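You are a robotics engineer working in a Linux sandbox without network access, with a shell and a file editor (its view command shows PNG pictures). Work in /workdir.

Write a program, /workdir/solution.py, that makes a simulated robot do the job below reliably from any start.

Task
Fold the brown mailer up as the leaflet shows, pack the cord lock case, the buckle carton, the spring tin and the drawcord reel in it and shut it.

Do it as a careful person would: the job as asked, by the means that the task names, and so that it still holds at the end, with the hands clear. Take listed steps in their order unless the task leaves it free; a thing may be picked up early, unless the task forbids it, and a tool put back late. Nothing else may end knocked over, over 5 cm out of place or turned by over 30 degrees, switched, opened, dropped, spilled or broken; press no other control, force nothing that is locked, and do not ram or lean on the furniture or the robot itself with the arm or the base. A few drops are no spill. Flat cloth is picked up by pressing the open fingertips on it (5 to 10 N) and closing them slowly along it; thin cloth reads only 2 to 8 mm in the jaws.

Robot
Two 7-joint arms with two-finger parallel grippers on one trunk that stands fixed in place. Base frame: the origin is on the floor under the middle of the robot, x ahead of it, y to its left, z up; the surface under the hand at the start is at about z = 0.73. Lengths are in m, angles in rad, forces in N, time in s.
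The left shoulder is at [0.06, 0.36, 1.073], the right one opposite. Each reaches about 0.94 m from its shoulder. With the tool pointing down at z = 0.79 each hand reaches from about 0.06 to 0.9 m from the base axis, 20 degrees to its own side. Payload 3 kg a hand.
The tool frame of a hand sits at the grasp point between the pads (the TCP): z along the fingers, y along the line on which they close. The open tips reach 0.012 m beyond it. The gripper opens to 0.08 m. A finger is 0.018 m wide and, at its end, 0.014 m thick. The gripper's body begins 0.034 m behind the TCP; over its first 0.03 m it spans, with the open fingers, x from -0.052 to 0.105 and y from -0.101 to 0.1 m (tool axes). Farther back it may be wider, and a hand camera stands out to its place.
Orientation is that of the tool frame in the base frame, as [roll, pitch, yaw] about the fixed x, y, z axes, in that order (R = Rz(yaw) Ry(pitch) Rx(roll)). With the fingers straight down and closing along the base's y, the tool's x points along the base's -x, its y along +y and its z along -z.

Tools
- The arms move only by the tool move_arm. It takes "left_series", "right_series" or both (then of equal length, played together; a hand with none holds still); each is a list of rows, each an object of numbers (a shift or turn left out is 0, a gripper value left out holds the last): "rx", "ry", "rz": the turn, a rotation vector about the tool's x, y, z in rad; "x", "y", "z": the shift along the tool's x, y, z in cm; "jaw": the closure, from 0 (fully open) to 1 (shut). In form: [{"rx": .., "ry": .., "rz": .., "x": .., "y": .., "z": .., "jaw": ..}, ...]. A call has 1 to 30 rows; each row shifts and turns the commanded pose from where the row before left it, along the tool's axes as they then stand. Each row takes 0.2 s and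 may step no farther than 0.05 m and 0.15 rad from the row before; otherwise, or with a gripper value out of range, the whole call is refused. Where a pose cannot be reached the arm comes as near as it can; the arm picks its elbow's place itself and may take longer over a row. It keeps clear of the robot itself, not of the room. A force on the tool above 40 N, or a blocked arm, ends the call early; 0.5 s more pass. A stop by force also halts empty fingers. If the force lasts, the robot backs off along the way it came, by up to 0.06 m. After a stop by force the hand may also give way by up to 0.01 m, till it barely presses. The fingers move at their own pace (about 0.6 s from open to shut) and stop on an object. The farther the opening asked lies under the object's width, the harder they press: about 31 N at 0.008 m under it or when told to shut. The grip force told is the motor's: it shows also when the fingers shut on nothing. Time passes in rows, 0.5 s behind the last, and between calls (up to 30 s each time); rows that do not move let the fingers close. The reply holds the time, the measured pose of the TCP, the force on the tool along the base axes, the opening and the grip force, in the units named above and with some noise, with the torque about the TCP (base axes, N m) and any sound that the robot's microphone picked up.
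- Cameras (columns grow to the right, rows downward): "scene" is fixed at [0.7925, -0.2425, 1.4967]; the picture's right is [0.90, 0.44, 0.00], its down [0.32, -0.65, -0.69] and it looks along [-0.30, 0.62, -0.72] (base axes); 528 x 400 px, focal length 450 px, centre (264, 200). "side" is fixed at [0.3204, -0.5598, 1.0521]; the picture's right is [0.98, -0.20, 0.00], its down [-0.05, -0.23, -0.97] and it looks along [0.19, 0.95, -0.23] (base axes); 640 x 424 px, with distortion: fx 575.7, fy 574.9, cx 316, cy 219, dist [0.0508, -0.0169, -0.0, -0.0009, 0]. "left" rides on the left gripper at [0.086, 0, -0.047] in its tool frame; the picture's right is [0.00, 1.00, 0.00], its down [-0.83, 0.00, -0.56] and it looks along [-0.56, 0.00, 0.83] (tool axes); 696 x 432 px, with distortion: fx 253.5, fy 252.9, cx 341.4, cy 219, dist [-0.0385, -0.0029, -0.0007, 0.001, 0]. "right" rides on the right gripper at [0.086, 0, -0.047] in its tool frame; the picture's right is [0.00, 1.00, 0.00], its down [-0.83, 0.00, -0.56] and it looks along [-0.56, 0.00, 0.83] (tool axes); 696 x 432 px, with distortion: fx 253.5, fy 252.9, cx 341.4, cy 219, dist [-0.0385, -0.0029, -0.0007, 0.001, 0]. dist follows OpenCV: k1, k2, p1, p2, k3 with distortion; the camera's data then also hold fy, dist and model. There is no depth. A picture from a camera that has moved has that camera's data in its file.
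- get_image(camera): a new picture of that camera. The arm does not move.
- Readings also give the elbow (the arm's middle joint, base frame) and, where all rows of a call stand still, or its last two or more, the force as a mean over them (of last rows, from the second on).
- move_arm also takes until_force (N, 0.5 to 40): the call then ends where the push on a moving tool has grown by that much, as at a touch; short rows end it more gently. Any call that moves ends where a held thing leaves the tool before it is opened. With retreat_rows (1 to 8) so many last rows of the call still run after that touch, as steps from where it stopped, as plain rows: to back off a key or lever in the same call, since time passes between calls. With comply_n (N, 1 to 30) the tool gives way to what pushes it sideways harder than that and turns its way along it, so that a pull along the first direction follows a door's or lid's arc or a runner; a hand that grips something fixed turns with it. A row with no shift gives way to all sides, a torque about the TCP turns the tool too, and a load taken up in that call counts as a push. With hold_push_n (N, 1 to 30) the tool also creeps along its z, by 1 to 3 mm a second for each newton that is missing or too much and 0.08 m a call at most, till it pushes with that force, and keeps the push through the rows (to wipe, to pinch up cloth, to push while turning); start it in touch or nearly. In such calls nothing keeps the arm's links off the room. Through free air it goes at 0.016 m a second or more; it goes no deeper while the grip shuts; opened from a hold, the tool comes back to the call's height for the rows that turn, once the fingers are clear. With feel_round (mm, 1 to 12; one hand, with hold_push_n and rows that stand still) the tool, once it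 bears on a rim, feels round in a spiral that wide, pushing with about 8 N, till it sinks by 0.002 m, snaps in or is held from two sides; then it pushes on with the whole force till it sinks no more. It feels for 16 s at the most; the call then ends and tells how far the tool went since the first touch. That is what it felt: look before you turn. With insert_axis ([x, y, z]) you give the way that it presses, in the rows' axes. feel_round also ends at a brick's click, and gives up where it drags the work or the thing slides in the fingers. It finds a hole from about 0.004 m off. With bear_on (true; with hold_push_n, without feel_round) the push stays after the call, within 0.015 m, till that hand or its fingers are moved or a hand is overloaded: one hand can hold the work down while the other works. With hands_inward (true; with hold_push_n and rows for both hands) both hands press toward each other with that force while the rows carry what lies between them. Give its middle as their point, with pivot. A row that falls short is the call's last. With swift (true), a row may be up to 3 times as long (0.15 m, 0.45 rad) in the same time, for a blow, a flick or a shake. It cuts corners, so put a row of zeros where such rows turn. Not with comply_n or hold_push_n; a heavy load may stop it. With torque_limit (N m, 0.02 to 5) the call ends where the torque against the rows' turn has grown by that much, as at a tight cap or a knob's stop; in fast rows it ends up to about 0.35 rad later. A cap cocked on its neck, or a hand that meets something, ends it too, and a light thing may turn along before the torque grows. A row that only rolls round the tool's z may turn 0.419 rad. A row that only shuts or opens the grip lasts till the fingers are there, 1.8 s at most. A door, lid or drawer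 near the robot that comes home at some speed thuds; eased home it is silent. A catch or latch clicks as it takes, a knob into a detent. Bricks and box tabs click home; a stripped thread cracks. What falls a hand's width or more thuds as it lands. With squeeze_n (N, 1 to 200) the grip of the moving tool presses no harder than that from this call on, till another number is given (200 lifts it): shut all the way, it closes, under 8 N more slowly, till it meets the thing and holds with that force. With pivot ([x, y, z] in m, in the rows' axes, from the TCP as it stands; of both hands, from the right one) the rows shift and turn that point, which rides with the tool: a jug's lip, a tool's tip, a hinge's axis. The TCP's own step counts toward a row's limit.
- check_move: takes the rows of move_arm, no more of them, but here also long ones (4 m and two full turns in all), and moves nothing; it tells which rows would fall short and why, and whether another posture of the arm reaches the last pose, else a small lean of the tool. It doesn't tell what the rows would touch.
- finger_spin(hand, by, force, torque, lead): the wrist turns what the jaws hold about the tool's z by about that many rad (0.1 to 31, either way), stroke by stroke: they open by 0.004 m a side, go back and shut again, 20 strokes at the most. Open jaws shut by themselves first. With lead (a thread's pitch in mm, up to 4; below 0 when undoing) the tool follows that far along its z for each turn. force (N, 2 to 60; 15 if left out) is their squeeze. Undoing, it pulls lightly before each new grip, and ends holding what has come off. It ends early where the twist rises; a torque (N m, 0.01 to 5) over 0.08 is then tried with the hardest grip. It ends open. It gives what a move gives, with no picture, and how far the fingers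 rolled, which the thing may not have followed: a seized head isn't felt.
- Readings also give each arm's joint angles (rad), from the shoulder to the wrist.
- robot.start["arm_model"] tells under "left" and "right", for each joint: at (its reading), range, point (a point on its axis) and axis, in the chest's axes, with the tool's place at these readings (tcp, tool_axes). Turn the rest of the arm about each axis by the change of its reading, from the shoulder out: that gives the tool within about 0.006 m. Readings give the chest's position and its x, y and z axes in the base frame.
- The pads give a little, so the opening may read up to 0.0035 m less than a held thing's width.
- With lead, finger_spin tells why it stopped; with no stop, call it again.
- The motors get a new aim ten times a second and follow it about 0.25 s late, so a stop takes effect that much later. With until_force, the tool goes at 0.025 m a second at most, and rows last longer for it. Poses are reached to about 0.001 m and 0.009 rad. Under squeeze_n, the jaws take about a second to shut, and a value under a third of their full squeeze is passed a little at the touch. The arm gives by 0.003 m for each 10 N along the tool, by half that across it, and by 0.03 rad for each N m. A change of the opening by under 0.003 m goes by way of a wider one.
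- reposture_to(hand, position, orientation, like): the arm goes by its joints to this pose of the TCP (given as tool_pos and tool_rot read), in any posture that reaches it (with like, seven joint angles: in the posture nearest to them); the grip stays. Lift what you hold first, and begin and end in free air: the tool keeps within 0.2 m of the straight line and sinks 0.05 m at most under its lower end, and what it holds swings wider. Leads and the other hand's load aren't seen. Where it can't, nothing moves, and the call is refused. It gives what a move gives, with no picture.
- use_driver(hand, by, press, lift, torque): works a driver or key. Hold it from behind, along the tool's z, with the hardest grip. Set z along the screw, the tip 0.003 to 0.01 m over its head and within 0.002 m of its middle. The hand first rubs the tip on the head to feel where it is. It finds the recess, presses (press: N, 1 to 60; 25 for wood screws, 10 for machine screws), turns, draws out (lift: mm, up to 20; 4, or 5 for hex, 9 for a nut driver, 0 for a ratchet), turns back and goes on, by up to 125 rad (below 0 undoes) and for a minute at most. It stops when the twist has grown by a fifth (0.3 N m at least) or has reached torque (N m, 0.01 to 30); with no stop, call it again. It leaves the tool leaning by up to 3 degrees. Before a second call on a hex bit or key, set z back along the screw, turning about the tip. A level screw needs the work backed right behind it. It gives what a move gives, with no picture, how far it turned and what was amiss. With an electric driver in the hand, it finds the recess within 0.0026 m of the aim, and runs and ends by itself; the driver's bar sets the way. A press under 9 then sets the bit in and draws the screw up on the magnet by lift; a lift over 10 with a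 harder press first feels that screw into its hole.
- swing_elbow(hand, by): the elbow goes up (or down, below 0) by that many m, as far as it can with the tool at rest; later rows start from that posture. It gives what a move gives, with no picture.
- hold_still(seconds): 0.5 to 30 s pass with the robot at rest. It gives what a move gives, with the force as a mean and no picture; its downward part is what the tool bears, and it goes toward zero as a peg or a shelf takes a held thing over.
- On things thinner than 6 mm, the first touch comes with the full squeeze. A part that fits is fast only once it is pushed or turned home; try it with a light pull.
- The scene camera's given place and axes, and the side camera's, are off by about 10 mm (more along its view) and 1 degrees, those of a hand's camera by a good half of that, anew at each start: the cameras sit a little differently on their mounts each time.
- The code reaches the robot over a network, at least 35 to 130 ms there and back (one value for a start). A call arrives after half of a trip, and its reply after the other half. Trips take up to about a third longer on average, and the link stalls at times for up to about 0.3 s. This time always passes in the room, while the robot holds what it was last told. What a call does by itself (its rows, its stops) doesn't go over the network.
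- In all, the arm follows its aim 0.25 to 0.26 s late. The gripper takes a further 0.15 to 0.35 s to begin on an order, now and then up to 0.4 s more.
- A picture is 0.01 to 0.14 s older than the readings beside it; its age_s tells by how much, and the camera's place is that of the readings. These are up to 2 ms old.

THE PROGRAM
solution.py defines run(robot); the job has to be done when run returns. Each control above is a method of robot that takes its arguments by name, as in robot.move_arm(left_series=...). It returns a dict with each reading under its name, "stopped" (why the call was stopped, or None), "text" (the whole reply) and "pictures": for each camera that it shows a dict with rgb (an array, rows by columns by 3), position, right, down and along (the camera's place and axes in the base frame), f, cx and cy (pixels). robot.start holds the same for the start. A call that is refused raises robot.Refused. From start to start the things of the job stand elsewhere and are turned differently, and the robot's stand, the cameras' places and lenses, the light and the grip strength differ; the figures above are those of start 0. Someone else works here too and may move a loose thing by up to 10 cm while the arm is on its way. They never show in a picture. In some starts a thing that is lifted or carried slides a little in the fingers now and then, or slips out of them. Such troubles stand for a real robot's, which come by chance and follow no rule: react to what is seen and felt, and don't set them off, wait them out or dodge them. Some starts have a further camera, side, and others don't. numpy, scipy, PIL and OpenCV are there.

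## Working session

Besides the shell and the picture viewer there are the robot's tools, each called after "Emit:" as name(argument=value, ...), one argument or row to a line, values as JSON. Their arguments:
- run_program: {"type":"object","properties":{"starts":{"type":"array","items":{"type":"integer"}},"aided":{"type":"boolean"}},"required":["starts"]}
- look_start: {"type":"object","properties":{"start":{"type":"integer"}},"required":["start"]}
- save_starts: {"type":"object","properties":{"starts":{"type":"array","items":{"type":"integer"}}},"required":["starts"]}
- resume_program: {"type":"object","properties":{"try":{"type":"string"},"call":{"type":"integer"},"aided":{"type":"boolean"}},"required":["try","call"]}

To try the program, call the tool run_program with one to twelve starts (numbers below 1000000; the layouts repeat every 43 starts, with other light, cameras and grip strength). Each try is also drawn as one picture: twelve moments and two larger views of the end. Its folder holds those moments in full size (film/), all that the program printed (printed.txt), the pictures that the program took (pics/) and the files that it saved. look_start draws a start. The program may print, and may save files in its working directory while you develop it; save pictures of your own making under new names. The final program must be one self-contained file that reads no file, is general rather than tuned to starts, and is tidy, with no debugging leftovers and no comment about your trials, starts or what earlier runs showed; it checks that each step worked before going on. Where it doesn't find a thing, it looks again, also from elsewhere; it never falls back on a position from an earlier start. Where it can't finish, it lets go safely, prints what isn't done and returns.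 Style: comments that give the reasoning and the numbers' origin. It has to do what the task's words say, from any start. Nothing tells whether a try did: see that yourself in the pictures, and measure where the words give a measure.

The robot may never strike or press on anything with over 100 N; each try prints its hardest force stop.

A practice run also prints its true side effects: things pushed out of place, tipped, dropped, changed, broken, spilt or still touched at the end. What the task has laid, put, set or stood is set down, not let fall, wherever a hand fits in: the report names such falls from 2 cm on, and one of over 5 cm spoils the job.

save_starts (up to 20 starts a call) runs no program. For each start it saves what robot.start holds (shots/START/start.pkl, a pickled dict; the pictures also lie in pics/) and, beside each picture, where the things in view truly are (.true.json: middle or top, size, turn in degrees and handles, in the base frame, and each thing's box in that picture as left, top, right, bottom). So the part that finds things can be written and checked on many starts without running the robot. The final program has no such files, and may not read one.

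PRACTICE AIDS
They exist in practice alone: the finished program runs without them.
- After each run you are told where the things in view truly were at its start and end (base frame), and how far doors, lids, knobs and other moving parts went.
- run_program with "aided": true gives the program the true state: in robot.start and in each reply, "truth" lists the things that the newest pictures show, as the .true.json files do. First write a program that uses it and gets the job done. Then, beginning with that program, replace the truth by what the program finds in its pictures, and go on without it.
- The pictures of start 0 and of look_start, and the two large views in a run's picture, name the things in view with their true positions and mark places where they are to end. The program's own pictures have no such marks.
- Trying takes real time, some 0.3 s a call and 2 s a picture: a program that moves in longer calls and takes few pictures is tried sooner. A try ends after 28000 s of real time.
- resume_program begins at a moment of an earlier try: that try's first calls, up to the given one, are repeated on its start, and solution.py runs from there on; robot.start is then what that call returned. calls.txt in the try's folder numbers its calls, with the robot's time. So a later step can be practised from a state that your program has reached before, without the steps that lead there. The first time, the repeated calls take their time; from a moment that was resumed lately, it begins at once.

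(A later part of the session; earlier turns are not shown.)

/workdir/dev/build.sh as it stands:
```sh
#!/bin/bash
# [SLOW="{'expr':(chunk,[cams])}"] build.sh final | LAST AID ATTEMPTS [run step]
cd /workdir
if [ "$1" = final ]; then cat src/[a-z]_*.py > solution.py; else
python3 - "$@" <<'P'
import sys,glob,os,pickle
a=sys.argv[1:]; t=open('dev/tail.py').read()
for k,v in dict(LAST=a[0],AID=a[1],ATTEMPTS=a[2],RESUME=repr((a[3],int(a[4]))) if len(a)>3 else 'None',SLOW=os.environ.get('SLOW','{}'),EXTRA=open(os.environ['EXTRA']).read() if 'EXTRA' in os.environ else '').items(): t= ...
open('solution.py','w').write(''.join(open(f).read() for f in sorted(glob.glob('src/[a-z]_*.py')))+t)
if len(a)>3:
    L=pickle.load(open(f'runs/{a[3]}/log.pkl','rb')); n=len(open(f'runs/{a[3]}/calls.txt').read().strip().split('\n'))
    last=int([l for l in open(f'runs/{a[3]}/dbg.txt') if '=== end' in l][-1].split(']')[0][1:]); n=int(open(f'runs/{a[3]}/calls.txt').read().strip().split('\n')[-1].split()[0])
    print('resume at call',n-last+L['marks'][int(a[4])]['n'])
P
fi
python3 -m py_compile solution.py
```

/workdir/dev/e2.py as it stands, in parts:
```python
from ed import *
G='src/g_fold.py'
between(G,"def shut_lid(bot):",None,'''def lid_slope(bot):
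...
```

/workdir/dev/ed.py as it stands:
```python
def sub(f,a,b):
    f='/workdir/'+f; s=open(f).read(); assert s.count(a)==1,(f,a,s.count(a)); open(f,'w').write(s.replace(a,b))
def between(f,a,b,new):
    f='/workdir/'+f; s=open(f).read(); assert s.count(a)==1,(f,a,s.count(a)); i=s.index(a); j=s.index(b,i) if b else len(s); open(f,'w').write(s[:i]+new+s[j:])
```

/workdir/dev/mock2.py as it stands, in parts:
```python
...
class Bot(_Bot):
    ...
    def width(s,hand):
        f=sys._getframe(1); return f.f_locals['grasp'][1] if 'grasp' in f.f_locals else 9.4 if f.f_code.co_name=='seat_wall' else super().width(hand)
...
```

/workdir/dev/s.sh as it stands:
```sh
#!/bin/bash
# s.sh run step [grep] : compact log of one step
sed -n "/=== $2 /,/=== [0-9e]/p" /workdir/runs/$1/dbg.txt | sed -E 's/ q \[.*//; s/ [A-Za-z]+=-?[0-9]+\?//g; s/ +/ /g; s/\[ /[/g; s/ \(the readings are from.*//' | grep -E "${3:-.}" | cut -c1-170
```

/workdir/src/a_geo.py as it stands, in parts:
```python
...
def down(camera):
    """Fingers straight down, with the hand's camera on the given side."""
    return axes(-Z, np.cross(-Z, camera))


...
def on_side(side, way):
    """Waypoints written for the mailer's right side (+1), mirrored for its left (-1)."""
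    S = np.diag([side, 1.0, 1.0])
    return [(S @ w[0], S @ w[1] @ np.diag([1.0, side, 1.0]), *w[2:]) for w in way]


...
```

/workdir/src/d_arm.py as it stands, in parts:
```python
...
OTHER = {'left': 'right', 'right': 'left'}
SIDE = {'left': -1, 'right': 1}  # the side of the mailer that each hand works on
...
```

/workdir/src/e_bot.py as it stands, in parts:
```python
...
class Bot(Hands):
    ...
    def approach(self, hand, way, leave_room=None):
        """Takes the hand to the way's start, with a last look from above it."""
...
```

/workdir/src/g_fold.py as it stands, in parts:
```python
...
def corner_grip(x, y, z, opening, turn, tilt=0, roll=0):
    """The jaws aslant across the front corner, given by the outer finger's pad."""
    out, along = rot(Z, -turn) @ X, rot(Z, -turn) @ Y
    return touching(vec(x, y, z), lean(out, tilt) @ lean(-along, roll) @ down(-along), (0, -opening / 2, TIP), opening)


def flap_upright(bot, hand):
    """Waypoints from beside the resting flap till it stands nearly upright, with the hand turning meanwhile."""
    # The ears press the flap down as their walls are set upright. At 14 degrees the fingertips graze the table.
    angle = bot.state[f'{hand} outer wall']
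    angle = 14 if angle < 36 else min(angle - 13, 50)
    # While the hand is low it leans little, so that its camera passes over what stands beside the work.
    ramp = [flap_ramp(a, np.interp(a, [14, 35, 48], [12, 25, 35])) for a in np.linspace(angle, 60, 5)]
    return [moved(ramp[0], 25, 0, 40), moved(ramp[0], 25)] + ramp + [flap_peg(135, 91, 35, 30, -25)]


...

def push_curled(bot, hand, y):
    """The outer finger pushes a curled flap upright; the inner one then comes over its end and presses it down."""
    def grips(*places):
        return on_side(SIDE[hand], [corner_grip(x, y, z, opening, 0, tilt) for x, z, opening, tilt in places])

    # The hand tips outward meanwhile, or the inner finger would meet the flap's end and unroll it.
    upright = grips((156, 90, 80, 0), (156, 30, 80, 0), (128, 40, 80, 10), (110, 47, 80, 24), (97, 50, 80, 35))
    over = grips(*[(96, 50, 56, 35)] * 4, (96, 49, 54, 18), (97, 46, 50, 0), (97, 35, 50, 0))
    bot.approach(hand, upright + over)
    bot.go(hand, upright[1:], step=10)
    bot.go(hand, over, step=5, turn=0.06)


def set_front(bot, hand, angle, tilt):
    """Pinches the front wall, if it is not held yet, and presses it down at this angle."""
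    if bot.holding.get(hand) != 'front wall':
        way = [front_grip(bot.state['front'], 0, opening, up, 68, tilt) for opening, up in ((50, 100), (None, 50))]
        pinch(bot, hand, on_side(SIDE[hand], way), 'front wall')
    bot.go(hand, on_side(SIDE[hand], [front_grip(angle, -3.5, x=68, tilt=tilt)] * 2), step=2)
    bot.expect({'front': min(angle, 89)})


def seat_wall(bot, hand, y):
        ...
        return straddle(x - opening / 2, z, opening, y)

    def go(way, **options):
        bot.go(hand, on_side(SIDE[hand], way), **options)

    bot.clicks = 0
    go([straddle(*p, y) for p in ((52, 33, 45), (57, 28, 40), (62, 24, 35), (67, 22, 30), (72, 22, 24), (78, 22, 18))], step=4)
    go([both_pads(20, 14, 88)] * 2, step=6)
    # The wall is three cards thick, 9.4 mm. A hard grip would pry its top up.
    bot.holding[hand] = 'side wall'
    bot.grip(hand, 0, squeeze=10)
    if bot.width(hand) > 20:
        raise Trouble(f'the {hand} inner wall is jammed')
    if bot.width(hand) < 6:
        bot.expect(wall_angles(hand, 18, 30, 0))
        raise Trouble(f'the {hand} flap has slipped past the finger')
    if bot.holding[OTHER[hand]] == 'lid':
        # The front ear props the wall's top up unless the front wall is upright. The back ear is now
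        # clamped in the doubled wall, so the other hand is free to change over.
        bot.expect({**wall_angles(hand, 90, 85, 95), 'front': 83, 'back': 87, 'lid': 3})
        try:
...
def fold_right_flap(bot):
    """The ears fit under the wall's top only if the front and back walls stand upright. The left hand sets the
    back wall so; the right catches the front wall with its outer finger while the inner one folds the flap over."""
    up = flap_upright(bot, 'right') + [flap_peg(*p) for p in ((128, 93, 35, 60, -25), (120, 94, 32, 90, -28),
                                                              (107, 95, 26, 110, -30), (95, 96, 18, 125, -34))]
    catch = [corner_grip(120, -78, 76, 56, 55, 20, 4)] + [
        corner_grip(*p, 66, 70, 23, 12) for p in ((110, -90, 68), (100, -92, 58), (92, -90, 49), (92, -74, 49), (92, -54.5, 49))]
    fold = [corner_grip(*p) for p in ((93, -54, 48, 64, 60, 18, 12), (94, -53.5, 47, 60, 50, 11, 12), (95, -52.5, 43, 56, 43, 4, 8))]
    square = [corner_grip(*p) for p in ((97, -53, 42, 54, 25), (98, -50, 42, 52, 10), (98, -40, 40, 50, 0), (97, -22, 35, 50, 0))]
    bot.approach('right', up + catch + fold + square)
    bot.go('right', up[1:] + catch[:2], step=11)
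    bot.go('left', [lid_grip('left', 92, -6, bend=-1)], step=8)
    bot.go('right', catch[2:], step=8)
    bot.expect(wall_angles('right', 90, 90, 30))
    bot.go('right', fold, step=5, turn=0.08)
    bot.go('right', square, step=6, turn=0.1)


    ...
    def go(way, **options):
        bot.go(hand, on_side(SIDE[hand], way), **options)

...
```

```bash
cd /workdir; dev/s.sh 066_start56 7 | cut -c1-190 | sed -n 2,46p
```

```text
[169] swing r cost 28.5 [-1.6 0.7 2.1 2.5 -0.7 1.1 -0.7] 
[170] LOOK r 1.00 err(0.7,1.7) -0.1 F65(-7) lfe73(+6) rfe73(+5)
[171] approach:976 r [227 -28 92] e [-0.4 -0.4 0.2] F [-0.8 0.3 0.9] w 0.0 | B=75 rO=42 rfe=68 lbe=74 L=3 M(-1,-2,1) y1 t0
[173] fold_right_flap:1875 r [99 -67 92] e [0.5 -0.4 0.1] F [2. -0.1 -0.2] w 66.3 | F=65 rO=93 rfe=96 rbe=102 rP=10 lbe=74 L=3 rI=8 M(-3,-4,5) y0 t3
[174] fold_right_flap:1876 l [-74 52 153] e [-1.1 2.2 5.9] F [-1.4 2.7 14.1] w 2.9 | F=65 rO=91 rfe=92 rbe=98 rP=12 L=8 rI=9 M(1,-5,2) y-1 t0
[175] fold_right_flap:1877 r [81 -31 73] e [0.6 -1. 1.1] F [3.3 -4.3 4.3] w 66.6 | F=88 rO=90 rfe=90 rbe=90 rP=57 L=7 rI=9 M(-1,-2,2) y2 t0
[176] fold_right_flap:1879 r [74 -35 57] e [0.8 -0.1 2. ] F [3.3 -4.5 6. ] w 56.7 | F=85 rO=90 rfe=90 rbe=90 rP=95 L=7 rI=16 M(-1,0,1) y2 t0
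[177] fold_right_flap:1880 r [72 -22 47] e [-0.1 -0.2 0.8] F [-1.3 -1.6 1.1] w 49.9 | F=85 B=85 rO=90 rfe=90 rbe=90 rP=96 L=6 rI=25 M(-1,-1,1) y2 t0
[178] seat_wall:2257 r [82 -22 34] e [-0.2 -0.2 1. ] F [-0.3 -0.4 1.3] w 30.3 | F=86 B=86 rO=90 rfe=90 rbe=90 rP=97 L=6 rI=55 M(-1,-1,1) y2 t0
[179] seat_wall:2258 r [80 -22 92] e [0.2 -0.4 0.3] F [-0.8 0.8 -0.4] w 60.3 | F=71 rO=50 rfe=72 rbe=83 rP=55 L=6 rI=25 M(-1,-1,1) y2 t0
rolling in the right wall: INJECTED curl
[180] release:992 l [-116 51 210] e [1.2 0.1 0.4] F [0.3 -0.1 -0.8] w 50.2 | F=71 rO=48 rfe=71 rbe=75 rP=55 rI=25 M(0,-5,1) y4 t0
[181] let_go:1001 l [-116 51 289] e [-0.2 -0.1 0.7] F [0.4 0.5 -0.7] w 50.2 | F=71 B=77 rO=48 rfe=71 rbe=75 rP=55 rI=25 M(0,-5,1) y4 t0
[182] release:992 r [80 -22 167] e [0.7 -0.6 -0.4] F [-0.3 -0.2 -1. ] w 74.6 | F=71 rO=48 rfe=71 rbe=75 rP=55 rI=25 M(-3,-4,1) y5 t0
[183] let_go:1001 r [80 -22 289] e [0.5 -1.2 0.4] F [-0.5 -1.3 -0.7] w 74.6 | rfe=71 rP=55 lbe=74 rI=25 M(-3,-4,1) y5 t0
[184] swing r cost 0.2 [-0.1 -1. 0. 2.8 0. 1.4 -0.1] 
[185] swing l cost 0.8 [0.4 -0.3 -0.1 2.5 -0. 1. -1.2] 
[186] swing r cost 0.4 [0.5 -0.2 -0.1 2.4 -0. 1. -1.1] 
[188] LOOK lr 0.92 err(0.3,0.2) -0.1 F72(+1) R0(+0) B78(+1) L1(-0) lfe73(+5) lO36(+1) rO48(-0) rP47(-9) rI71(+46)
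[189] swing l cost 3.8 [1.7 0.2 -1.4 2.1 0.3 1. 1.9] 
[190] LOOK l 0.97 err(-2.0,0.4) 0.1 lfe73(+5) rP47(-9) rI71(+46)
[191] approach:976 l [-123 97 204] e [0.9 0. 0.3] F [0.5 0.4 -0.2] w 59.6 | B=77 lO=35 lfe=68 lbe=74 M(2,-0,1) y-0 t0
[192] pinch:1459 l [-74 87 156] e [-0.1 -0.7 -0.1] F [-0.6 -0.4 -0.5] w 59.6 | B=77 lO=35 lfe=68 lbe=74 M(2,-0,1) y-0 t0
[193] pinch:1460 l [-74 87 156] e [-0. -0.8 -0.1] F [0.7 -0.1 0.4] w 2.8 | B=77 lO=35 lfe=68 lbe=74 M(2,-1,2) y-0 t0
[194] hold_lid:1623 l [-74 87 158] e [-0.5 0.5 0.2] F [-0.8 -0.5 -0.1] w 2.8 | B=76 lO=35 lfe=68 lbe=74 M(2,1,3) y0 t1
[195] hold_lid:1625 l [-74 87 152] e [-0.1 2. 3.2] F [0.5 1.9 8.9] w 2.8 | B=76 lO=35 lfe=68 lbe=74 L=3 M(3,1,2) y0 t0
[196] hold_lid:1626 l [-74 77 153] e [-0.5 1.1 3.6] F [-0.2 3.1 8.6] w 2.8 | B=80 lO=35 lfe=68 lbe=74 M(3,1,2) y0 t0
[197] roll_right:1903 l [-74 52 153] e [0.4 2. 5.9] F [-0.3 2.1 15.8] w 2.8 | B=88 lO=34 lfe=68 lbe=82 L=4 M(3,1,2) y0 t0
[198] swing r cost 1.8 [1.3 -0.2 -0.7 2.3 -0.1 0.9 0.7] 
[199] LOOK r 0.96 err(0.9,-0.2) -0.3 lbe73(-10) lfe73(+6) rO46(-3) rP46(-10) rI70(+45)
[200] approach:976 r [116 -22 102] e [-1.4 -1. 0.9] F [-1.2 -0.5 0.6] w 79.8 | rO=44 rfe=68 rbe=84 rP=55 lbe=83 L=3 rI=25 M(-1,0,2) y0 t0
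[201] push_curled:1789 r [71 -22 83] e [-0.4 -0.5 -0. ] F [2.3 -0.5 -0.5] w 79.8 | F=65 rO=86 rfe=88 rbe=89 rP=54 L=3 rI=25 M(-1,-1,2) y-1 t0
[202] push_curled:1790 r [72 -22 47] e [-1.3 -0.3 2.4] F [-0.4 -1.2 4. ] w 50.7 | F=65 rO=90 rfe=94 rbe=90 rP=41 rI=84 M(-2,-1,1) y-1 t0
[203] seat_wall:1811 r [87 -22 34] e [-10. 0.8 11.7] F [-14.2 -1. 23. ] w 37.0 | F=65 rO=89 rfe=89 rbe=89 rP=29 rI=107 M(0,-1,1) y0 t0
[204] seat_wall:1812 r [77 -21 46] e [0. 0. 0.] F [-16.5 -4.2 27.5] w 36.7 | F=66 rO=89 rfe=89 rbe=89 rP=28 rI=108 M(0,-1,1) y0 t0
rolling in the right wall: the right hand fell short
[205] release:992 l [-116 51 210] e [1.1 0. 0.4] F [0.5 0.9 -0.3] w 50.2 | F=66 B=82 rO=89 rfe=89 rbe=89 rP=27 rI=109 M(7,1,1) y1 t0
[206] let_go:1001 l [-116 51 290] e [0.7 0. -0.5] F [-0.6 -0.1 -0.5] w 50.2 | F=66 B=82 rO=89 rfe=89 rbe=89 rP=27 rI=109 M(7,1,1) y1 t0
[207] release:992 r [79 -22 121] e [8.7 -1.2 -13.4] F [0.3 0.3 0. ] w 50.6 | F=66 B=77 rO=50 rfe=68 rbe=76 rP=45 rI=62 M(-2,-1,1) y2 t0
[208] let_go:1001 r [79 -22 290] e [4.3 1.3 -14.1] F [-0.2 0.3 -0.8] w 50.6 | rO=50 rfe=68 rbe=76 rP=45 rI=62 M(-2,-1,1) y2 t0
[209] swing r cost 0.3 [-0.1 -1. 0. 2.8 0. 1.4 -0.1] 
[210] swing l cost 0.8 [0.4 -0.3 -0.1 2.5 -0. 1. -1.2] 
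[211] swing r cost 0.4 [0.5 -0.2 -0.1 2.4 -0. 1. -1.1] 
[213] LOOK lr 1.00 err(1.0,-0.6) -0.5 F67(+1) R0(+0) B78(+1) L1(-1) lfe73(+6) lO37(+1) rbe73(-3) rfe73(+5) rO51(+0) rP64(+19) rI43(-19)
[214] swing l cost 3.1 [1.5 0.2 -1.2 2.1 0.3 1. 1.9] 
```

```bash
cd /workdir; for d in runs/06[3456]_*; do for s in 7 8; do echo -n "$(basename $d) $s: "; dev/s.sh $(basename $d) $s 'seat_wall' | head -3 | sed -E 's/.*\] e \[([^]]*)\] F \[([^]]*)\] w ([0-9.]+) \|(.*) M\(.*/\3 F(\2)\4/; s/ (B|L|[lr]O|[lr][fb]e)=[0-9]+//g' | sed -n '1p;3p' | tr '\n' '|'; echo; done; done | grep ' 7: .' | cut -c1-150
```

```text
063_start13 7: 19.8 F(-1.7 -3.4 8.1) rP=89 rI=75 F=84|17.3 F(-0.2 -1.3 13.5) rP=79 rI=89 F=83|
063_start16 7: 20.5 F(-6.5 -0. 1.6) F=84 rI=73 rP=90|17.5 F(-3.2 -1.7 8.3) F=83 rI=86 rP=82|
063_start19 7: 19.7 F(-3. -1.2 3.2) rP=88 F=84 rI=77|17.1 F(-1.5 -1.1 10.1) rP=80 F=83 rI=88|
063_start2 7: 20.3 F(-5.2 0.5 2.7) rP=91 rI=72 F=84|17.9 F(-4. -1.3 9.5) rP=83 rI=83 F=83|
063_start21 7: 19.2 F(-1.8 -1.2 4.9) rP=86 rI=78 F=84|15.6 F(0.4 -2.5 12.9) rP=76 rI=94 F=83|
063_start6 7: 20.1 F(-8.6 2. 2.2) F=85 rP=91 rI=72|17.1 F(-6.2 1.1 7.2) F=83 rP=80 rI=88|
064_start24 7: 21.1 F(-3.5 -3.5 2.3) F=85 rP=93 rI=70|17.5 F(-3.7 -3.3 7.1) F=83 rP=82 rI=86|
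064_start25 7: 18.9 F(-8.6 1.7 1.5) rP=86 rI=79 F=84|16.3 F(-4.6 0.2 8.8) rP=79 rI=90 F=83|
064_start28 7: 21.2 F(-3.8 0.3 1.9) rP=94 rI=67 F=85|18.1 F(-0.7 -2.1 9.6) rP=82 rI=85 F=83|
064_start29 7: 16.6 F(0.2 0.2 0.8) rP=76 rI=94 F=82|58.5 F(1.1 -0.8 2.7) rP=7 rI=103 F=64|
064_start30 7: 21.2 F(-5.5 0.3 3.7) F=85 rP=94 rI=67|17.5 F(-3.8 -0.7 8.7) F=83 rP=82 rI=86|
064_start31 7: 18.7 F(0.2 -2.6 4.7) rP=84 rI=82 F=83|10.6 F(1.7 -0.8 0.6) rP=69 rI=109 F=82|
064_start33 7: 20.7 F(-5.2 -2.3 5.6) F=84 rP=91 rI=72|17.8 F(-2.4 -1.1 7.9) F=83 rP=81 rI=87|
064_start34 7: 19.8 F(-1.5 -1.2 4.4) F=84 rP=88 rI=76|17.5 F(-0.9 -1.5 8.2) F=83 rP=80 rI=88|
064_start35 7: 20.8 F(-7.1 0.3 1.6) F=85 rP=94 rI=68|15.5 F(-3.1 -1.7 11.5) F=82 rP=77 rI=92|
064_start37 7: 20.5 F(-3.3 -1.4 6.2) F=84 rP=92 rI=70|19.0 F(-0.5 -2.1 10.7) F=84 rP=87 rI=78|
064_start38 7: 20.3 F(-3.5 0.7 3. ) F=84 rP=90 rI=73|18.6 F(-3. -1.5 9.1) F=83 rP=85 rI=81|
065_start17 7: 21.5 F(-4. -0.3 1.3) F=85 rP=94 rI=68|18.8 F(-3.3 -4. 9.2) F=83 rP=85 rI=80|
065_start29 7: 18.5 F(2.6 -0.2 2.2) rP=74 rI=94 F=82|14.7 F(2.3 -3.4 3.5) rP=72 rI=101 F=82|
065_start30 7: 21.1 F(-3.4 1.6 2.6) F=85 rP=94 rI=68|19.0 F(-3.2 -1.2 9. ) F=84 rP=87 rI=78|
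065_start32 7: 20.1 F(-2.1 -0.1 0.4) rP=87 rI=78 F=84|18.2 F(-0.8 -0.8 6.1) rP=81 rI=86 F=83|
065_start40 7: 20.2 F(-6.8 0.3 2.7) F=84 rI=73 rP=90|17.0 F(-2.4 -4.4 11.2) F=83 rI=87 rP=80|
065_start42 7: 20.5 F(-3. -1.9 2.2) F=84 rP=92 rI=71|18.4 F(-2.1 -4.2 10.5) F=83 rP=83 rI=83|
065_start44 7: 28.5 F(0.8 -0.4 2.6) rP=91 rI=62 F=84|58.5 F(2.1 -0.7 5.3) rP=9 rI=101 F=65|
065_start45 7: 30.3 F(-0.7 -1.3 2.3) F=86 rP=99 rI=56|54.5 F(-0. -0.7 3.3) F=65 rP=-16 rI=127|
065_start46 7: 21.0 F(-5. 1.9 3.8) rI=67 rP=95 F=85|17.5 F(-1.4 -0.7 10.4) rI=84 rP=82 F=83|
065_start47 7: 21.3 F(-2.2 -0.9 1.1) F=84 rP=92 rI=71|19.9 F(-1.9 -3. 4.7) F=84 rP=86 rI=79|
065_start48 7: 30.3 F(-0.6 0.4 2.5) rP=97 rI=56 F=85|59.3 F(1.5 -2.4 1.7) rP=9 rI=99 F=65|
065_start50 7: 20.7 F(-8. 1.2 -0.2) F=84 rP=91 rI=72|17.4 F(-3.2 -0.4 6. ) F=83 rP=81 rI=87|
066_start51 7: 30.3 F(-0.8 -0.5 1.4) F=86 rP=98 rI=57|36.9 F(-14.5 -1.7 21.9) F=65 rP=28 rI=108|
066_start52 7: 20.7 F(-1.6 -2.3 0.7) F=84 rP=90 rI=74|18.6 F(1.4 -5.2 8.8) F=83 rP=80 rI=86|
066_start53 7: 30.1 F(-1.1 -0.4 1.6) rP=98 rI=54 F=86|30.2 F(-8.7 -6.4 28.2) rP=28 rI=113 F=66|
066_start54 7: 20.2 F(-6.3 -0.8 2.2) rI=74 rP=90 F=84|17.3 F(-3.2 -1.6 9. ) rI=88 rP=80 F=83|
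066_start55 7: 21.1 F(-2.8 1.2 1.9) F=85 rP=95 rI=67|19.4 F(0. -1. 9.2) F=84 rP=88 rI=77|
066_start56 7: 30.3 F(-0.3 -0.4 1.3) F=86 rP=97 rI=55|37.0 F(-14.2 -1. 23. ) F=65 rP=29 rI=107|
066_start57 7: 20.0 F(-5.3 -0.9 4.5) F=84 rP=91 rI=72|16.9 F(0.1 -1.3 9.7) F=83 rP=80 rI=88|
066_start58 7: 21.6 F(-5.3 0.1 2.1) F=86 rP=97 rI=64|19.2 F(-1.8 -1.6 9.1) F=84 rP=87 rI=78|
066_start59 7: 22.3 F(-6.3 0.9 2. ) F=86 rP=97 rI=64|19.5 F(-3.8 -3.1 6.9) F=84 rP=88 rI=77|
066_start61 7: 20.5 F(-4.7 -1.3 1.7) F=84 rP=90 rI=73|17.0 F(-0.3 -1.9 9.4) F=83 rP=79 rI=89|
066_start62 7: 21.8 F(-2.6 -1.1 4.1) rP=95 F=85 rI=66|20.1 F(-3. -0.3 8.1) rP=90 F=84 rI=74|
066_start83 7: 21.0 F(-2.5 -5.1 8.1) F=85 rP=94 rI=68|19.1 F(-0.9 -4.8 14.9) F=84 rP=87 rI=78|
```

```bash
cd /workdir; dev/s.sh 066_start59 7 | cut -c1-190 | sed -n 8,32p;  dev/s.sh 066_start52 8 | cut -c1-190 | grep -A12 push_curled | head -14
```

```text
[175] hold_lid:1625 l [-74 95 150] e [-0. 1.2 3.1] F [-0.6 1.8 8.8] w 2.6 | lO=36 lbe=74 lfe=67 B=71 L=6 M(-0,-0,2) y-0 t0
[176] hold_lid:1626 l [-74 77 153] e [-0.1 1.6 3.1] F [-0.4 2.3 7.3] w 2.6 | lO=36 lbe=74 lfe=67 B=79 L=4 M(1,-0,1) y-0 t0
[177] swing:857 r [215 -32 299] e [1.4 1.4 0.2] F [0.7 0.6 0.1] w 0.0 | lO=36 lbe=74 lfe=67 B=79 L=4 M(1,-0,2) y-0 t0
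[178] swing r cost 30.9 [-1.6 0.7 2.1 2.5 -0.7 1.1 -0.7] 
[179] LOOK r 1.00 err(1.1,0.9) 0.1 F66(-6) lfe73(+6) rbe73(+4) rfe73(+5) rO39(-6)
[180] approach:976 r [226 -28 94] e [-0.2 -0. -1. ] F [-1.3 -1.1 0.7] w 0.0 | lbe=74 B=79 L=3 rO=36 rfe=68 M(-1,-1,2) y-0 t0
[182] fold_right_flap:1875 r [99 -67 92] e [0.5 0.1 0.1] F [1.2 -1.1 1.5] w 65.8 | lbe=75 F=65 L=4 rbe=94 rO=91 rfe=92 rP=12 rI=9 M(-3,-5,4) y-0 t3
[183] fold_right_flap:1876 l [-74 52 153] e [-1.3 1.5 5.1] F [-2.6 1.8 12.5] w 2.6 | F=65 L=7 rbe=90 rO=90 rfe=91 rP=13 rI=9 M(-1,-3,2) y-0 t1
[184] fold_right_flap:1877 r [81 -31 73] e [0.9 -1.5 0.9] F [2.4 -5.9 4.2] w 66.7 | F=88 L=6 rbe=90 rO=90 rfe=90 rP=57 rI=10 M(-2,-2,2) y2 t0
[185] fold_right_flap:1879 r [74 -35 57] e [0.7 -0.8 1.2] F [-0.2 -1.8 2.2] w 57.9 | F=86 L=6 rbe=89 rO=90 rfe=90 rP=98 rI=15 M(-1,-1,1) y2 t0
[186] fold_right_flap:1880 r [72 -22 47] e [0.1 0. 0.9] F [-1.1 -0.7 1.9] w 49.7 | F=86 L=5 rbe=89 rO=89 rfe=89 rP=98 rI=25 M(-1,-2,1) y1 t0
[187] seat_wall:1811 r [87 -22 34] e [-2.4 0.6 1.1] F [-6.3 0.9 2. ] w 22.3 | F=86 L=5 rbe=89 rO=89 rfe=89 rP=97 rI=64 M(-0,-2,2) y1 t0
[188] seat_wall:1812 r [88 -22 32] e [-1.8 0.4 3.9] F [-2.9 -2.3 7.2] w 19.5 | F=84 L=5 rbe=89 rO=89 rfe=89 rP=88 rI=77 M(-0,-3,1) y1 t0
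[189] seat_wall:1815 r [88 -22 32] e [-1.7 0.4 3.9] F [-3.8 -3.1 6.9] w 19.5 | F=84 L=5 rbe=89 rO=89 rfe=89 rP=88 rI=77 M(-0,-3,1) y1 t0
[190] release:992 l [-116 51 210] e [0.2 -0.5 -0.1] F [0.2 -0. 0.3] w 49.8 | B=84 F=84 rbe=89 rO=89 rfe=89 rP=87 rI=78 M(3,-1,1) y1 t0
[191] swing:857 l [-118 50 301] e [0.8 -0. -0.8] F [-0.3 0.8 0.1] w 49.8 | B=84 F=84 L=4 rbe=89 rO=89 rfe=89 rP=87 rI=78 M(1,-1,1) y1 t0
[192] swing l cost 6.6 [0.6 -0.3 0.1 2.5 0. 0.9 -1. ] 
[193] LOOK l 0.98 err(0.6,0.5) 0.2 lfe73(-3) rbe73(-16) rfe73(-16) rI95(+16)
[194] approach:976 l [-68 -68 101] e [0. -1.5 0. ] F [-0. -0.2 0.4] w 49.8 | lO=35 lfe=76 B=84 F=84 rbe=89 rO=89 rfe=89 rP=86 rI=79 M(-1,-1,1) y-0 t0
[195] pinch:1459 l [-68 -62 51] e [0.6 -0.5 0.7] F [-0.1 0.6 0. ] w 49.8 | lO=35 lbe=76 lfe=76 F=83 rbe=89 rO=89 rfe=89 rP=86 rI=80 M(-1,-1,1) y-0 t0
[196] pinch:1460 l [-68 -62 51] e [0.8 -0.5 0.2] F [0.1 1.7 0.9] w 2.9 | lO=35 lbe=76 lfe=75 F=83 rbe=89 rO=89 rfe=89 rP=85 rI=80 M(-1,-1,1) y-0 t0
[197] set_front:1798 l [-68 -56 48] e [-0.2 -0.1 3.5] F [0.4 -3.1 11. ] w 3.6 | lO=34 lbe=75 lfe=80 F=87 rbe=89 rO=89 rfe=89 rP=85 rI=81 M(0,1,1) y-1 t0
[198] seat_wall:1832 r [88 -22 32] e [0.1 1.2 4.2] F [0.8 -1.9 2.7] w 15.5 | lO=34 lbe=75 lfe=80 F=87 rbe=90 rO=90 rfe=90 rP=76 rI=93 M(2,1,1) y-0 t0
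[199] seat_wall:1833 r [90 -22 24] e [-1.8 1.3 12.1] F [-0.6 -6.9 29.1] w 15.2 | lO=34 lbe=75 lfe=80 F=87 rbe=90 rO=90 rfe=90 rP=75 rI=95 M(2,1,1) y-0 t0
[200] seat_wall:1834 r [90 -22 21] e [-1.9 1.9 13.6] F [2.6 -3.5 30.4] w 15.2 | lO=34 lbe=75 lfe=80 F=87 rbe=90 rO=90 rfe=90 rP=74 rI=96 M(2,1,1) y-0 t0
[256] push_curled:1789 l [-71 -12 83] e [0.4 0.1 -0.4] F [-1.1 -0.5 0.9] w 79.9 | rfe=90 rO=90 F=90 rP=83 rI=97 lI=30 lfe=89 lP=50 lbe=89 lO=85 M(2,-2,1) y-0 t0
[257] push_curled:1790 l [-72 -12 47] e [0.3 -0.4 -0.5] F [-0.7 -0.6 0.8] w 50.0 | rfe=90 rO=90 F=90 rP=83 rI=97 lI=46 lfe=89 lP=81 lbe=89 lO=86 M(2,-2,1) y-0 t0
[258] seat_wall:1811 l [-87 -12 34] e [2.1 -0.3 1.2] F [4.2 -0. 1.9] w 20.1 | rfe=90 rO=90 F=90 rP=83 rI=97 lI=74 lfe=89 lP=90 lbe=89 lO=89 M(0,-2,1) y1 t0
[259] seat_wall:1812 l [-88 -12 32] e [1.9 0.1 3.6] F [2.6 -3.2 9.7] w 18.0 | rfe=90 rO=90 F=90 rP=83 rI=97 lI=83 lfe=89 lP=83 lbe=89 lO=89 M(0,-2,1) y-0 t0
[260] seat_wall:1815 l [-88 -12 32] e [1.9 0.2 3.6] F [1. -3.5 9.1] w 18.0 | rfe=90 rO=90 F=90 rP=83 rI=97 lI=84 lfe=89 lP=83 lbe=89 lO=89 M(0,-2,1) y-0 t0
[261] seat_wall:1832 l [-88 -12 32] e [1.3 0.2 4.7] F [-2.9 -1.3 4.2] w 13.3 | rfe=90 rO=90 F=90 rP=83 rI=97 lI=102 lfe=90 lP=71 lbe=90 lO=90 M(1,-2,1) y-0 t0
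[262] seat_wall:1833 l [-90 -12 24] e [1.7 1.2 4.8] F [0.8 0.6 10.6] w 10.4 | rfe=90 rO=90 F=90 rP=83 rI=97 lI=109 lfe=90 lP=70 lbe=90 lO=90 M(1,-2,1) y-0 t0
[263] seat_wall:1834 l [-90 -12 21] e [1.7 1.4 7.6] F [-1.5 -3. 20.7] w 10.4 | rfe=90 rO=90 F=90 rP=83 rI=97 lI=109 lfe=90 lP=70 lbe=90 lO=90 M(1,-2,1) y-0 t0
[264] seat_wall:1835 l [-90 -12 21] e [1.7 1. 7.9] F [0.2 0.3 -0.3] w 14.2 | rfe=90 rO=90 F=90 rP=83 rI=97 lI=109 lfe=90 lP=70 lbe=90 lO=90 M(1,-2,1) y1 t0
[265] seat_wall:1836 l [-85 -12 37] e [0.9 -0.9 -1. ] F [1.8 0.3 -0.3] w 30.4 | rfe=90 rO=90 F=90 rP=83 rI=97 lI=90 lfe=89 lP=68 lbe=89 lO=88 M(1,-2,2) y1 t0
[266] seat_wall:1839 l [-88 -12 32] e [1. -0.2 0.3] F [1. -0.6 3. ] w 14.4 | rfe=90 rO=90 F=90 rP=83 rI=97 lI=101 lfe=90 lP=72 lbe=89 lO=90 M(1,-2,1) y1 t0
[267] seat_wall:1840 l [-88 -12 32] e [-0.4 -0.9 -1.2] F [-2.1 0.7 0.4] w 9.1 | rfe=90 rO=90 F=89 rP=82 rI=97 lI=104 lfe=90 lP=77 lbe=90 lO=90 M(1,-2,2) y1 t0
[268] seat_wall:1832 l [-88 -12 32] e [-0.2 -0.8 -0.9] F [-2.5 0.3 -0.8] w 9.7 | rfe=90 rO=90 F=89 rP=82 rI=97 lI=104 lfe=90 lP=77 lbe=90 lO=90 M(2,-2,2) y1 t0
[269] NOTE ['heard: click, click']
```

```bash
cd /workdir/dev; cat > e3.py <<'E'
from ed import *
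G='src/g_fold.py'
sub(G,'''    if bot.width(hand) > 20:
''','''    if bot.width(hand) > 26:
''')
sub(G,"    # The wall is three cards thick, 9.4 mm. A hard grip would pry its top up.\n","    # The wall is three cards thick, 9.4 mm, or up to 20 while its tabs stand on the base. A hard grip would pry its top up.\n")
sub(G,'''def flap_upright(bot, hand):''','''# From the front corner, with the flap's end held down inside, till the jaws stand square across the wall.
SQUARE = [corner_grip(*p) for p in ((95, -52.5, 43, 56, 43, 4, 8), (97, -53, 42, 54, 25), (98, -50, 42, 52, 10),
                                    (98, -40, 40, 50, 0), (97, -22, 35, 50, 0))]


def flap_upright(bot, hand):''')
sub(G,'''    fold = [corner_grip(*p) for p in ((93, -54, 48, 64, 60, 18, 12), (94, -53.5, 47, 60, 50, 11, 12), (95, -52.5, 43, 56, 43, 4, 8))]
    square = [corner_grip(*p) for p in ((97, -53, 42, 54, 25), (98, -50, 42, 52, 10), (98, -40, 40, 50, 0), (97, -22, 35, 50, 0))]
    bot.approach('right', up + catch + fold + square)
''','''    fold = [corner_grip(93, -54, 48, 64, 60, 18, 12), corner_grip(94, -53.5, 47, 60, 50, 11, 12), SQUARE[0]]
    bot.approach('right', up + catch + fold + SQUARE[1:])
''')
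sub(G,"bot.go('right', square, step=6, turn=0.1)","bot.go('right', SQUARE[1:], step=6, turn=0.1)")
between(G,"def push_curled(bot, hand, y):","def set_front(",'''def push_curled(bot, hand, y):
    """The outer finger pushes a curled flap upright; the inner one then comes over its end and presses it down."""
    def grips(*places):
        return [corner_grip(x, y, z, opening, 0, tilt) for x, z, opening, tilt in places]

    # The hand tips outward meanwhile, or the inner finger would meet the flap's end and unroll it.
    upright = grips((156, 90, 80, 0), (156, 30, 80, 0), (128, 40, 80, 10), (110, 47, 80, 24), (97, 50, 80, 35))
    over = grips(*[(96, 50, 56, 35)] * 4, (96, 50, 54, 16))
    if bot.holding[OTHER[hand]] == 'lid':
        # The outer finger has to go round the corner and catch the front wall.
        over += [corner_grip(*p) for p in ((102, -56, 50, 54, 30, 14, 6), (104, -86, 50, 56, 55, 13, 10),
                                           (92, -90, 49, 56, 58, 13, 12), (93, -54, 48, 56, 52, 13, 12))] + SQUARE
    else:
        over += grips((97, 46, 50, 0), (97, 35, 50, 0))
    bot.approach(hand, on_side(SIDE[hand], upright + over))
    bot.go(hand, on_side(SIDE[hand], upright[1:]), step=10)
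    bot.go(hand, on_side(SIDE[hand], over), step=5, turn=0.06)


''')
E
python3 e3.py; (LAST=8 CURL=1 python3 mock2.py 1 3 5 8 19 > m1.txt 2>&1 &  LAST=8 CURL=1 python3 mock2.py 2 10 13 29 42 > m2.txt 2>&1; wait); cat m1.txt m2.txt; cp x_inj.py x_inj2.py; echo "INJ['right']=1" >> x_inj2.py; cd ..; SLOW="{'fn==\"push_curled\" and n>8':(1,[])}" EXTRA=dev/x_inj2.py dev/build.sh 7 0 2 066_start56 7
```

```text
1 X420/490 Y84 sim 409 cpu 23 [c]   6:RING(-2, 10, 'fold_back_ear')
3 X420/490 Y188 sim 462 cpu 33 [cb]   3:c14 5:c15s0.00j0.7 6:RING(-1, 10, 'fold_back_ear') 7:c15
5 X379/490 Y134 sim 436 cpu 30 [sd]   1:c11 2:g11 3:c16 5:c14j0.6 6:RING(-2, 10, 'fold_back_ear')
8 X420/490 Y78 sim 407 cpu 31 []   2:c39g-3 6:RING(-1, 10, 'fold_back_ear')
19 X420/490 Y132 sim 423 cpu 25 [cb]   3:c11 5:c11j0.6 6:RING(-3, 10, 'fold_back_ear')
2 X420/505 Y36 sim 431 cpu 27 [sd]   0:c16 3:c13 6:RING(-3, 10, 'fold_back_ear')
10 X389/490 Y32 sim 398 cpu 20 []   3:c14 5:c19 6:RING(4, 10, 'raise_flap')
13 X420/490 Y24 sim 400 cpu 29 []   3:c14 6:RING(-3, 10, 'fold_back_ear')
29 X420/490 Y26 sim 427 cpu 26 [sd]   0:c12 1:c12 3:c14 6:RING(-3, 10, 'fold_back_ear')
42 X413/490 Y32 sim 428 cpu 30 [sd]   0:c16 3:c14 6:RING(4, 10, 'raise_flap')
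resume at call 168
```

Emit:
resume_program(
  try="066_start56",
  call=168,
  aided=true,
)

```text
start 56: the program ran to its end; ended at 464 s after 55 calls; force stops 0; side effects: none; picture: runs/067_start56/film.png
truly, at the start (base frame, m): brown mailer middle [0.483, 0.067, 0.731], turned -59.0 degrees; cord lock case middle [0.648, 0.37, 0.741], turned 87.0 degrees; brown mailer inside top [0.486, 0.069, 0.733], turned -59.0 degrees; buckle carton middle [0.767, 0.368, 0.74], turned -1.0 degrees; spring tin middle [0.507, 0.355, 0.74], turned -108.0 degrees; drawcord reel middle [0.461, 0.42, 0.74], turned -178.0 degrees; brown mailer front wall middle [0.41, 0.023, 0.731], turned to 0.0 degrees (shut 90.0, open 0.0); brown mailer back wall middle [0.555, 0.11, 0.731], turned to -0.0 degrees (shut 90.0, open 0.0); brown mailer right outer wall middle [0.545, -0.039, 0.731], turned to -0.0 degrees (shut 90.0, open 0.0); brown mailer right front ear middle [0.47, -0.074, 0.731], turned to -0.0 degrees (shut 90.0, open 0.0); brown mailer left inner wall middle [0.387, 0.227, 0.731], turned to 0.0 degrees (shut 90.0, open 0.0); brown mailer right back ear middle [0.613, 0.011, 0.731], turned to 0.0 degrees (shut 90.0, open 0.0); brown mailer right wall top middle [0.562, -0.066, 0.731], turned to 0.0 degrees (shut 90.0, open 0.0); brown mailer left outer wall middle [0.42, 0.172, 0.731], turned to -0.0 degrees (shut 90.0, open 0.0); brown mailer left front ear middle [0.353, 0.122, 0.731], turned to -0.0 degrees (shut 90.0, open 0.0); brown mailer left back ear middle [0.495, 0.207, 0.731], turned to 0.0 degrees (shut 90.0, open 0.0)
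truly, at the end (base frame, m): brown mailer middle [0.492, 0.029, 0.731], turned -87.0 degrees; cord lock case middle [0.648, 0.37, 0.741], turned 87.0 degrees; brown mailer inside top [0.496, 0.029, 0.733], turned -87.0 degrees; buckle carton middle [0.767, 0.368, 0.74], turned -1.0 degrees; spring tin middle [0.507, 0.355, 0.74], turned -108.0 degrees; drawcord reel middle [0.461, 0.42, 0.74], turned -178.0 degrees; brown mailer tuck flap middle [0.588, 0.034, 0.918], turned to 0.5 degrees (shut 90.0, open 0.0); brown mailer left lid wing middle [0.567, 0.136, 0.841], turned to -1.4 degrees (shut 90.0, open 0.0); brown mailer right lid wing middle [0.578, -0.07, 0.841], turned to -1.4 degrees (shut 90.0, open 0.0); brown mailer lid middle [0.572, 0.033, 0.841], turned to 1.2 degrees (shut 90.0, open 0.0); brown mailer right inner wall middle [0.498, -0.075, 0.793], turned to 61.9 degrees (shut 90.0, open 0.0); brown mailer left inner wall middle [0.483, 0.196, 0.788], turned to 1.0 degrees (shut 90.0, open 0.0); brown mailer right wall top middle [0.499, -0.102, 0.779], turned to 46.2 degrees (shut 90.0, open 0.0); brown mailer right front ear middle [0.455, -0.071, 0.765], turned to 71.7 degrees (shut 90.0, open 0.0); brown mailer left wall top middle [0.484, 0.171, 0.768], turned to 0.9 degrees (shut 90.0, open 0.0); brown mailer left back ear middle [0.526, 0.127, 0.764], turned to 73.4 degrees (shut 90.0, open 0.0)
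truly, parts that move: brown mailer front wall turns from 90 (shut) to 0 (open) degrees: 0 at the start, 0 to 124.6 on the way, 71.6 at the end; brown mailer back wall turns from 90 (shut) to 0 (open) degrees: -0 at the start, -0 to 86.9 on the way, 77.2 at the end; brown mailer right outer wall turns from 90 (shut) to 0 (open) degrees: -0 at the start, -0.1 to 92.7 on the way, 56.4 at the end; brown mailer right front ear turns from 90 (shut) to 0 (open) degrees: -0 at the start, -0 to 99.1 on the way, 71.7 at the end; brown mailer left inner wall turns from 90 (shut) to 0 (open) degrees: 0 at the start, 0 to 9.9 on the way, 1 at the end; brown mailer right back ear turns from 90 (shut) to 0 (open) degrees: 0 at the start, -5.2 to 137.8 on the way, 78.8 at the end; brown mailer right wall top turns from 90 (shut) to 0 (open) degrees: 0 at the start, -0.5 to 98.5 on the way, 46.2 at the end; brown mailer left outer wall turns from 90 (shut) to 0 (open) degrees: -0 at the start, -0 to 86 on the way, 34 at the end
[55] === end t=464 real 161 F=72? B=77? rO=56? rfe=72 rbe=79
```

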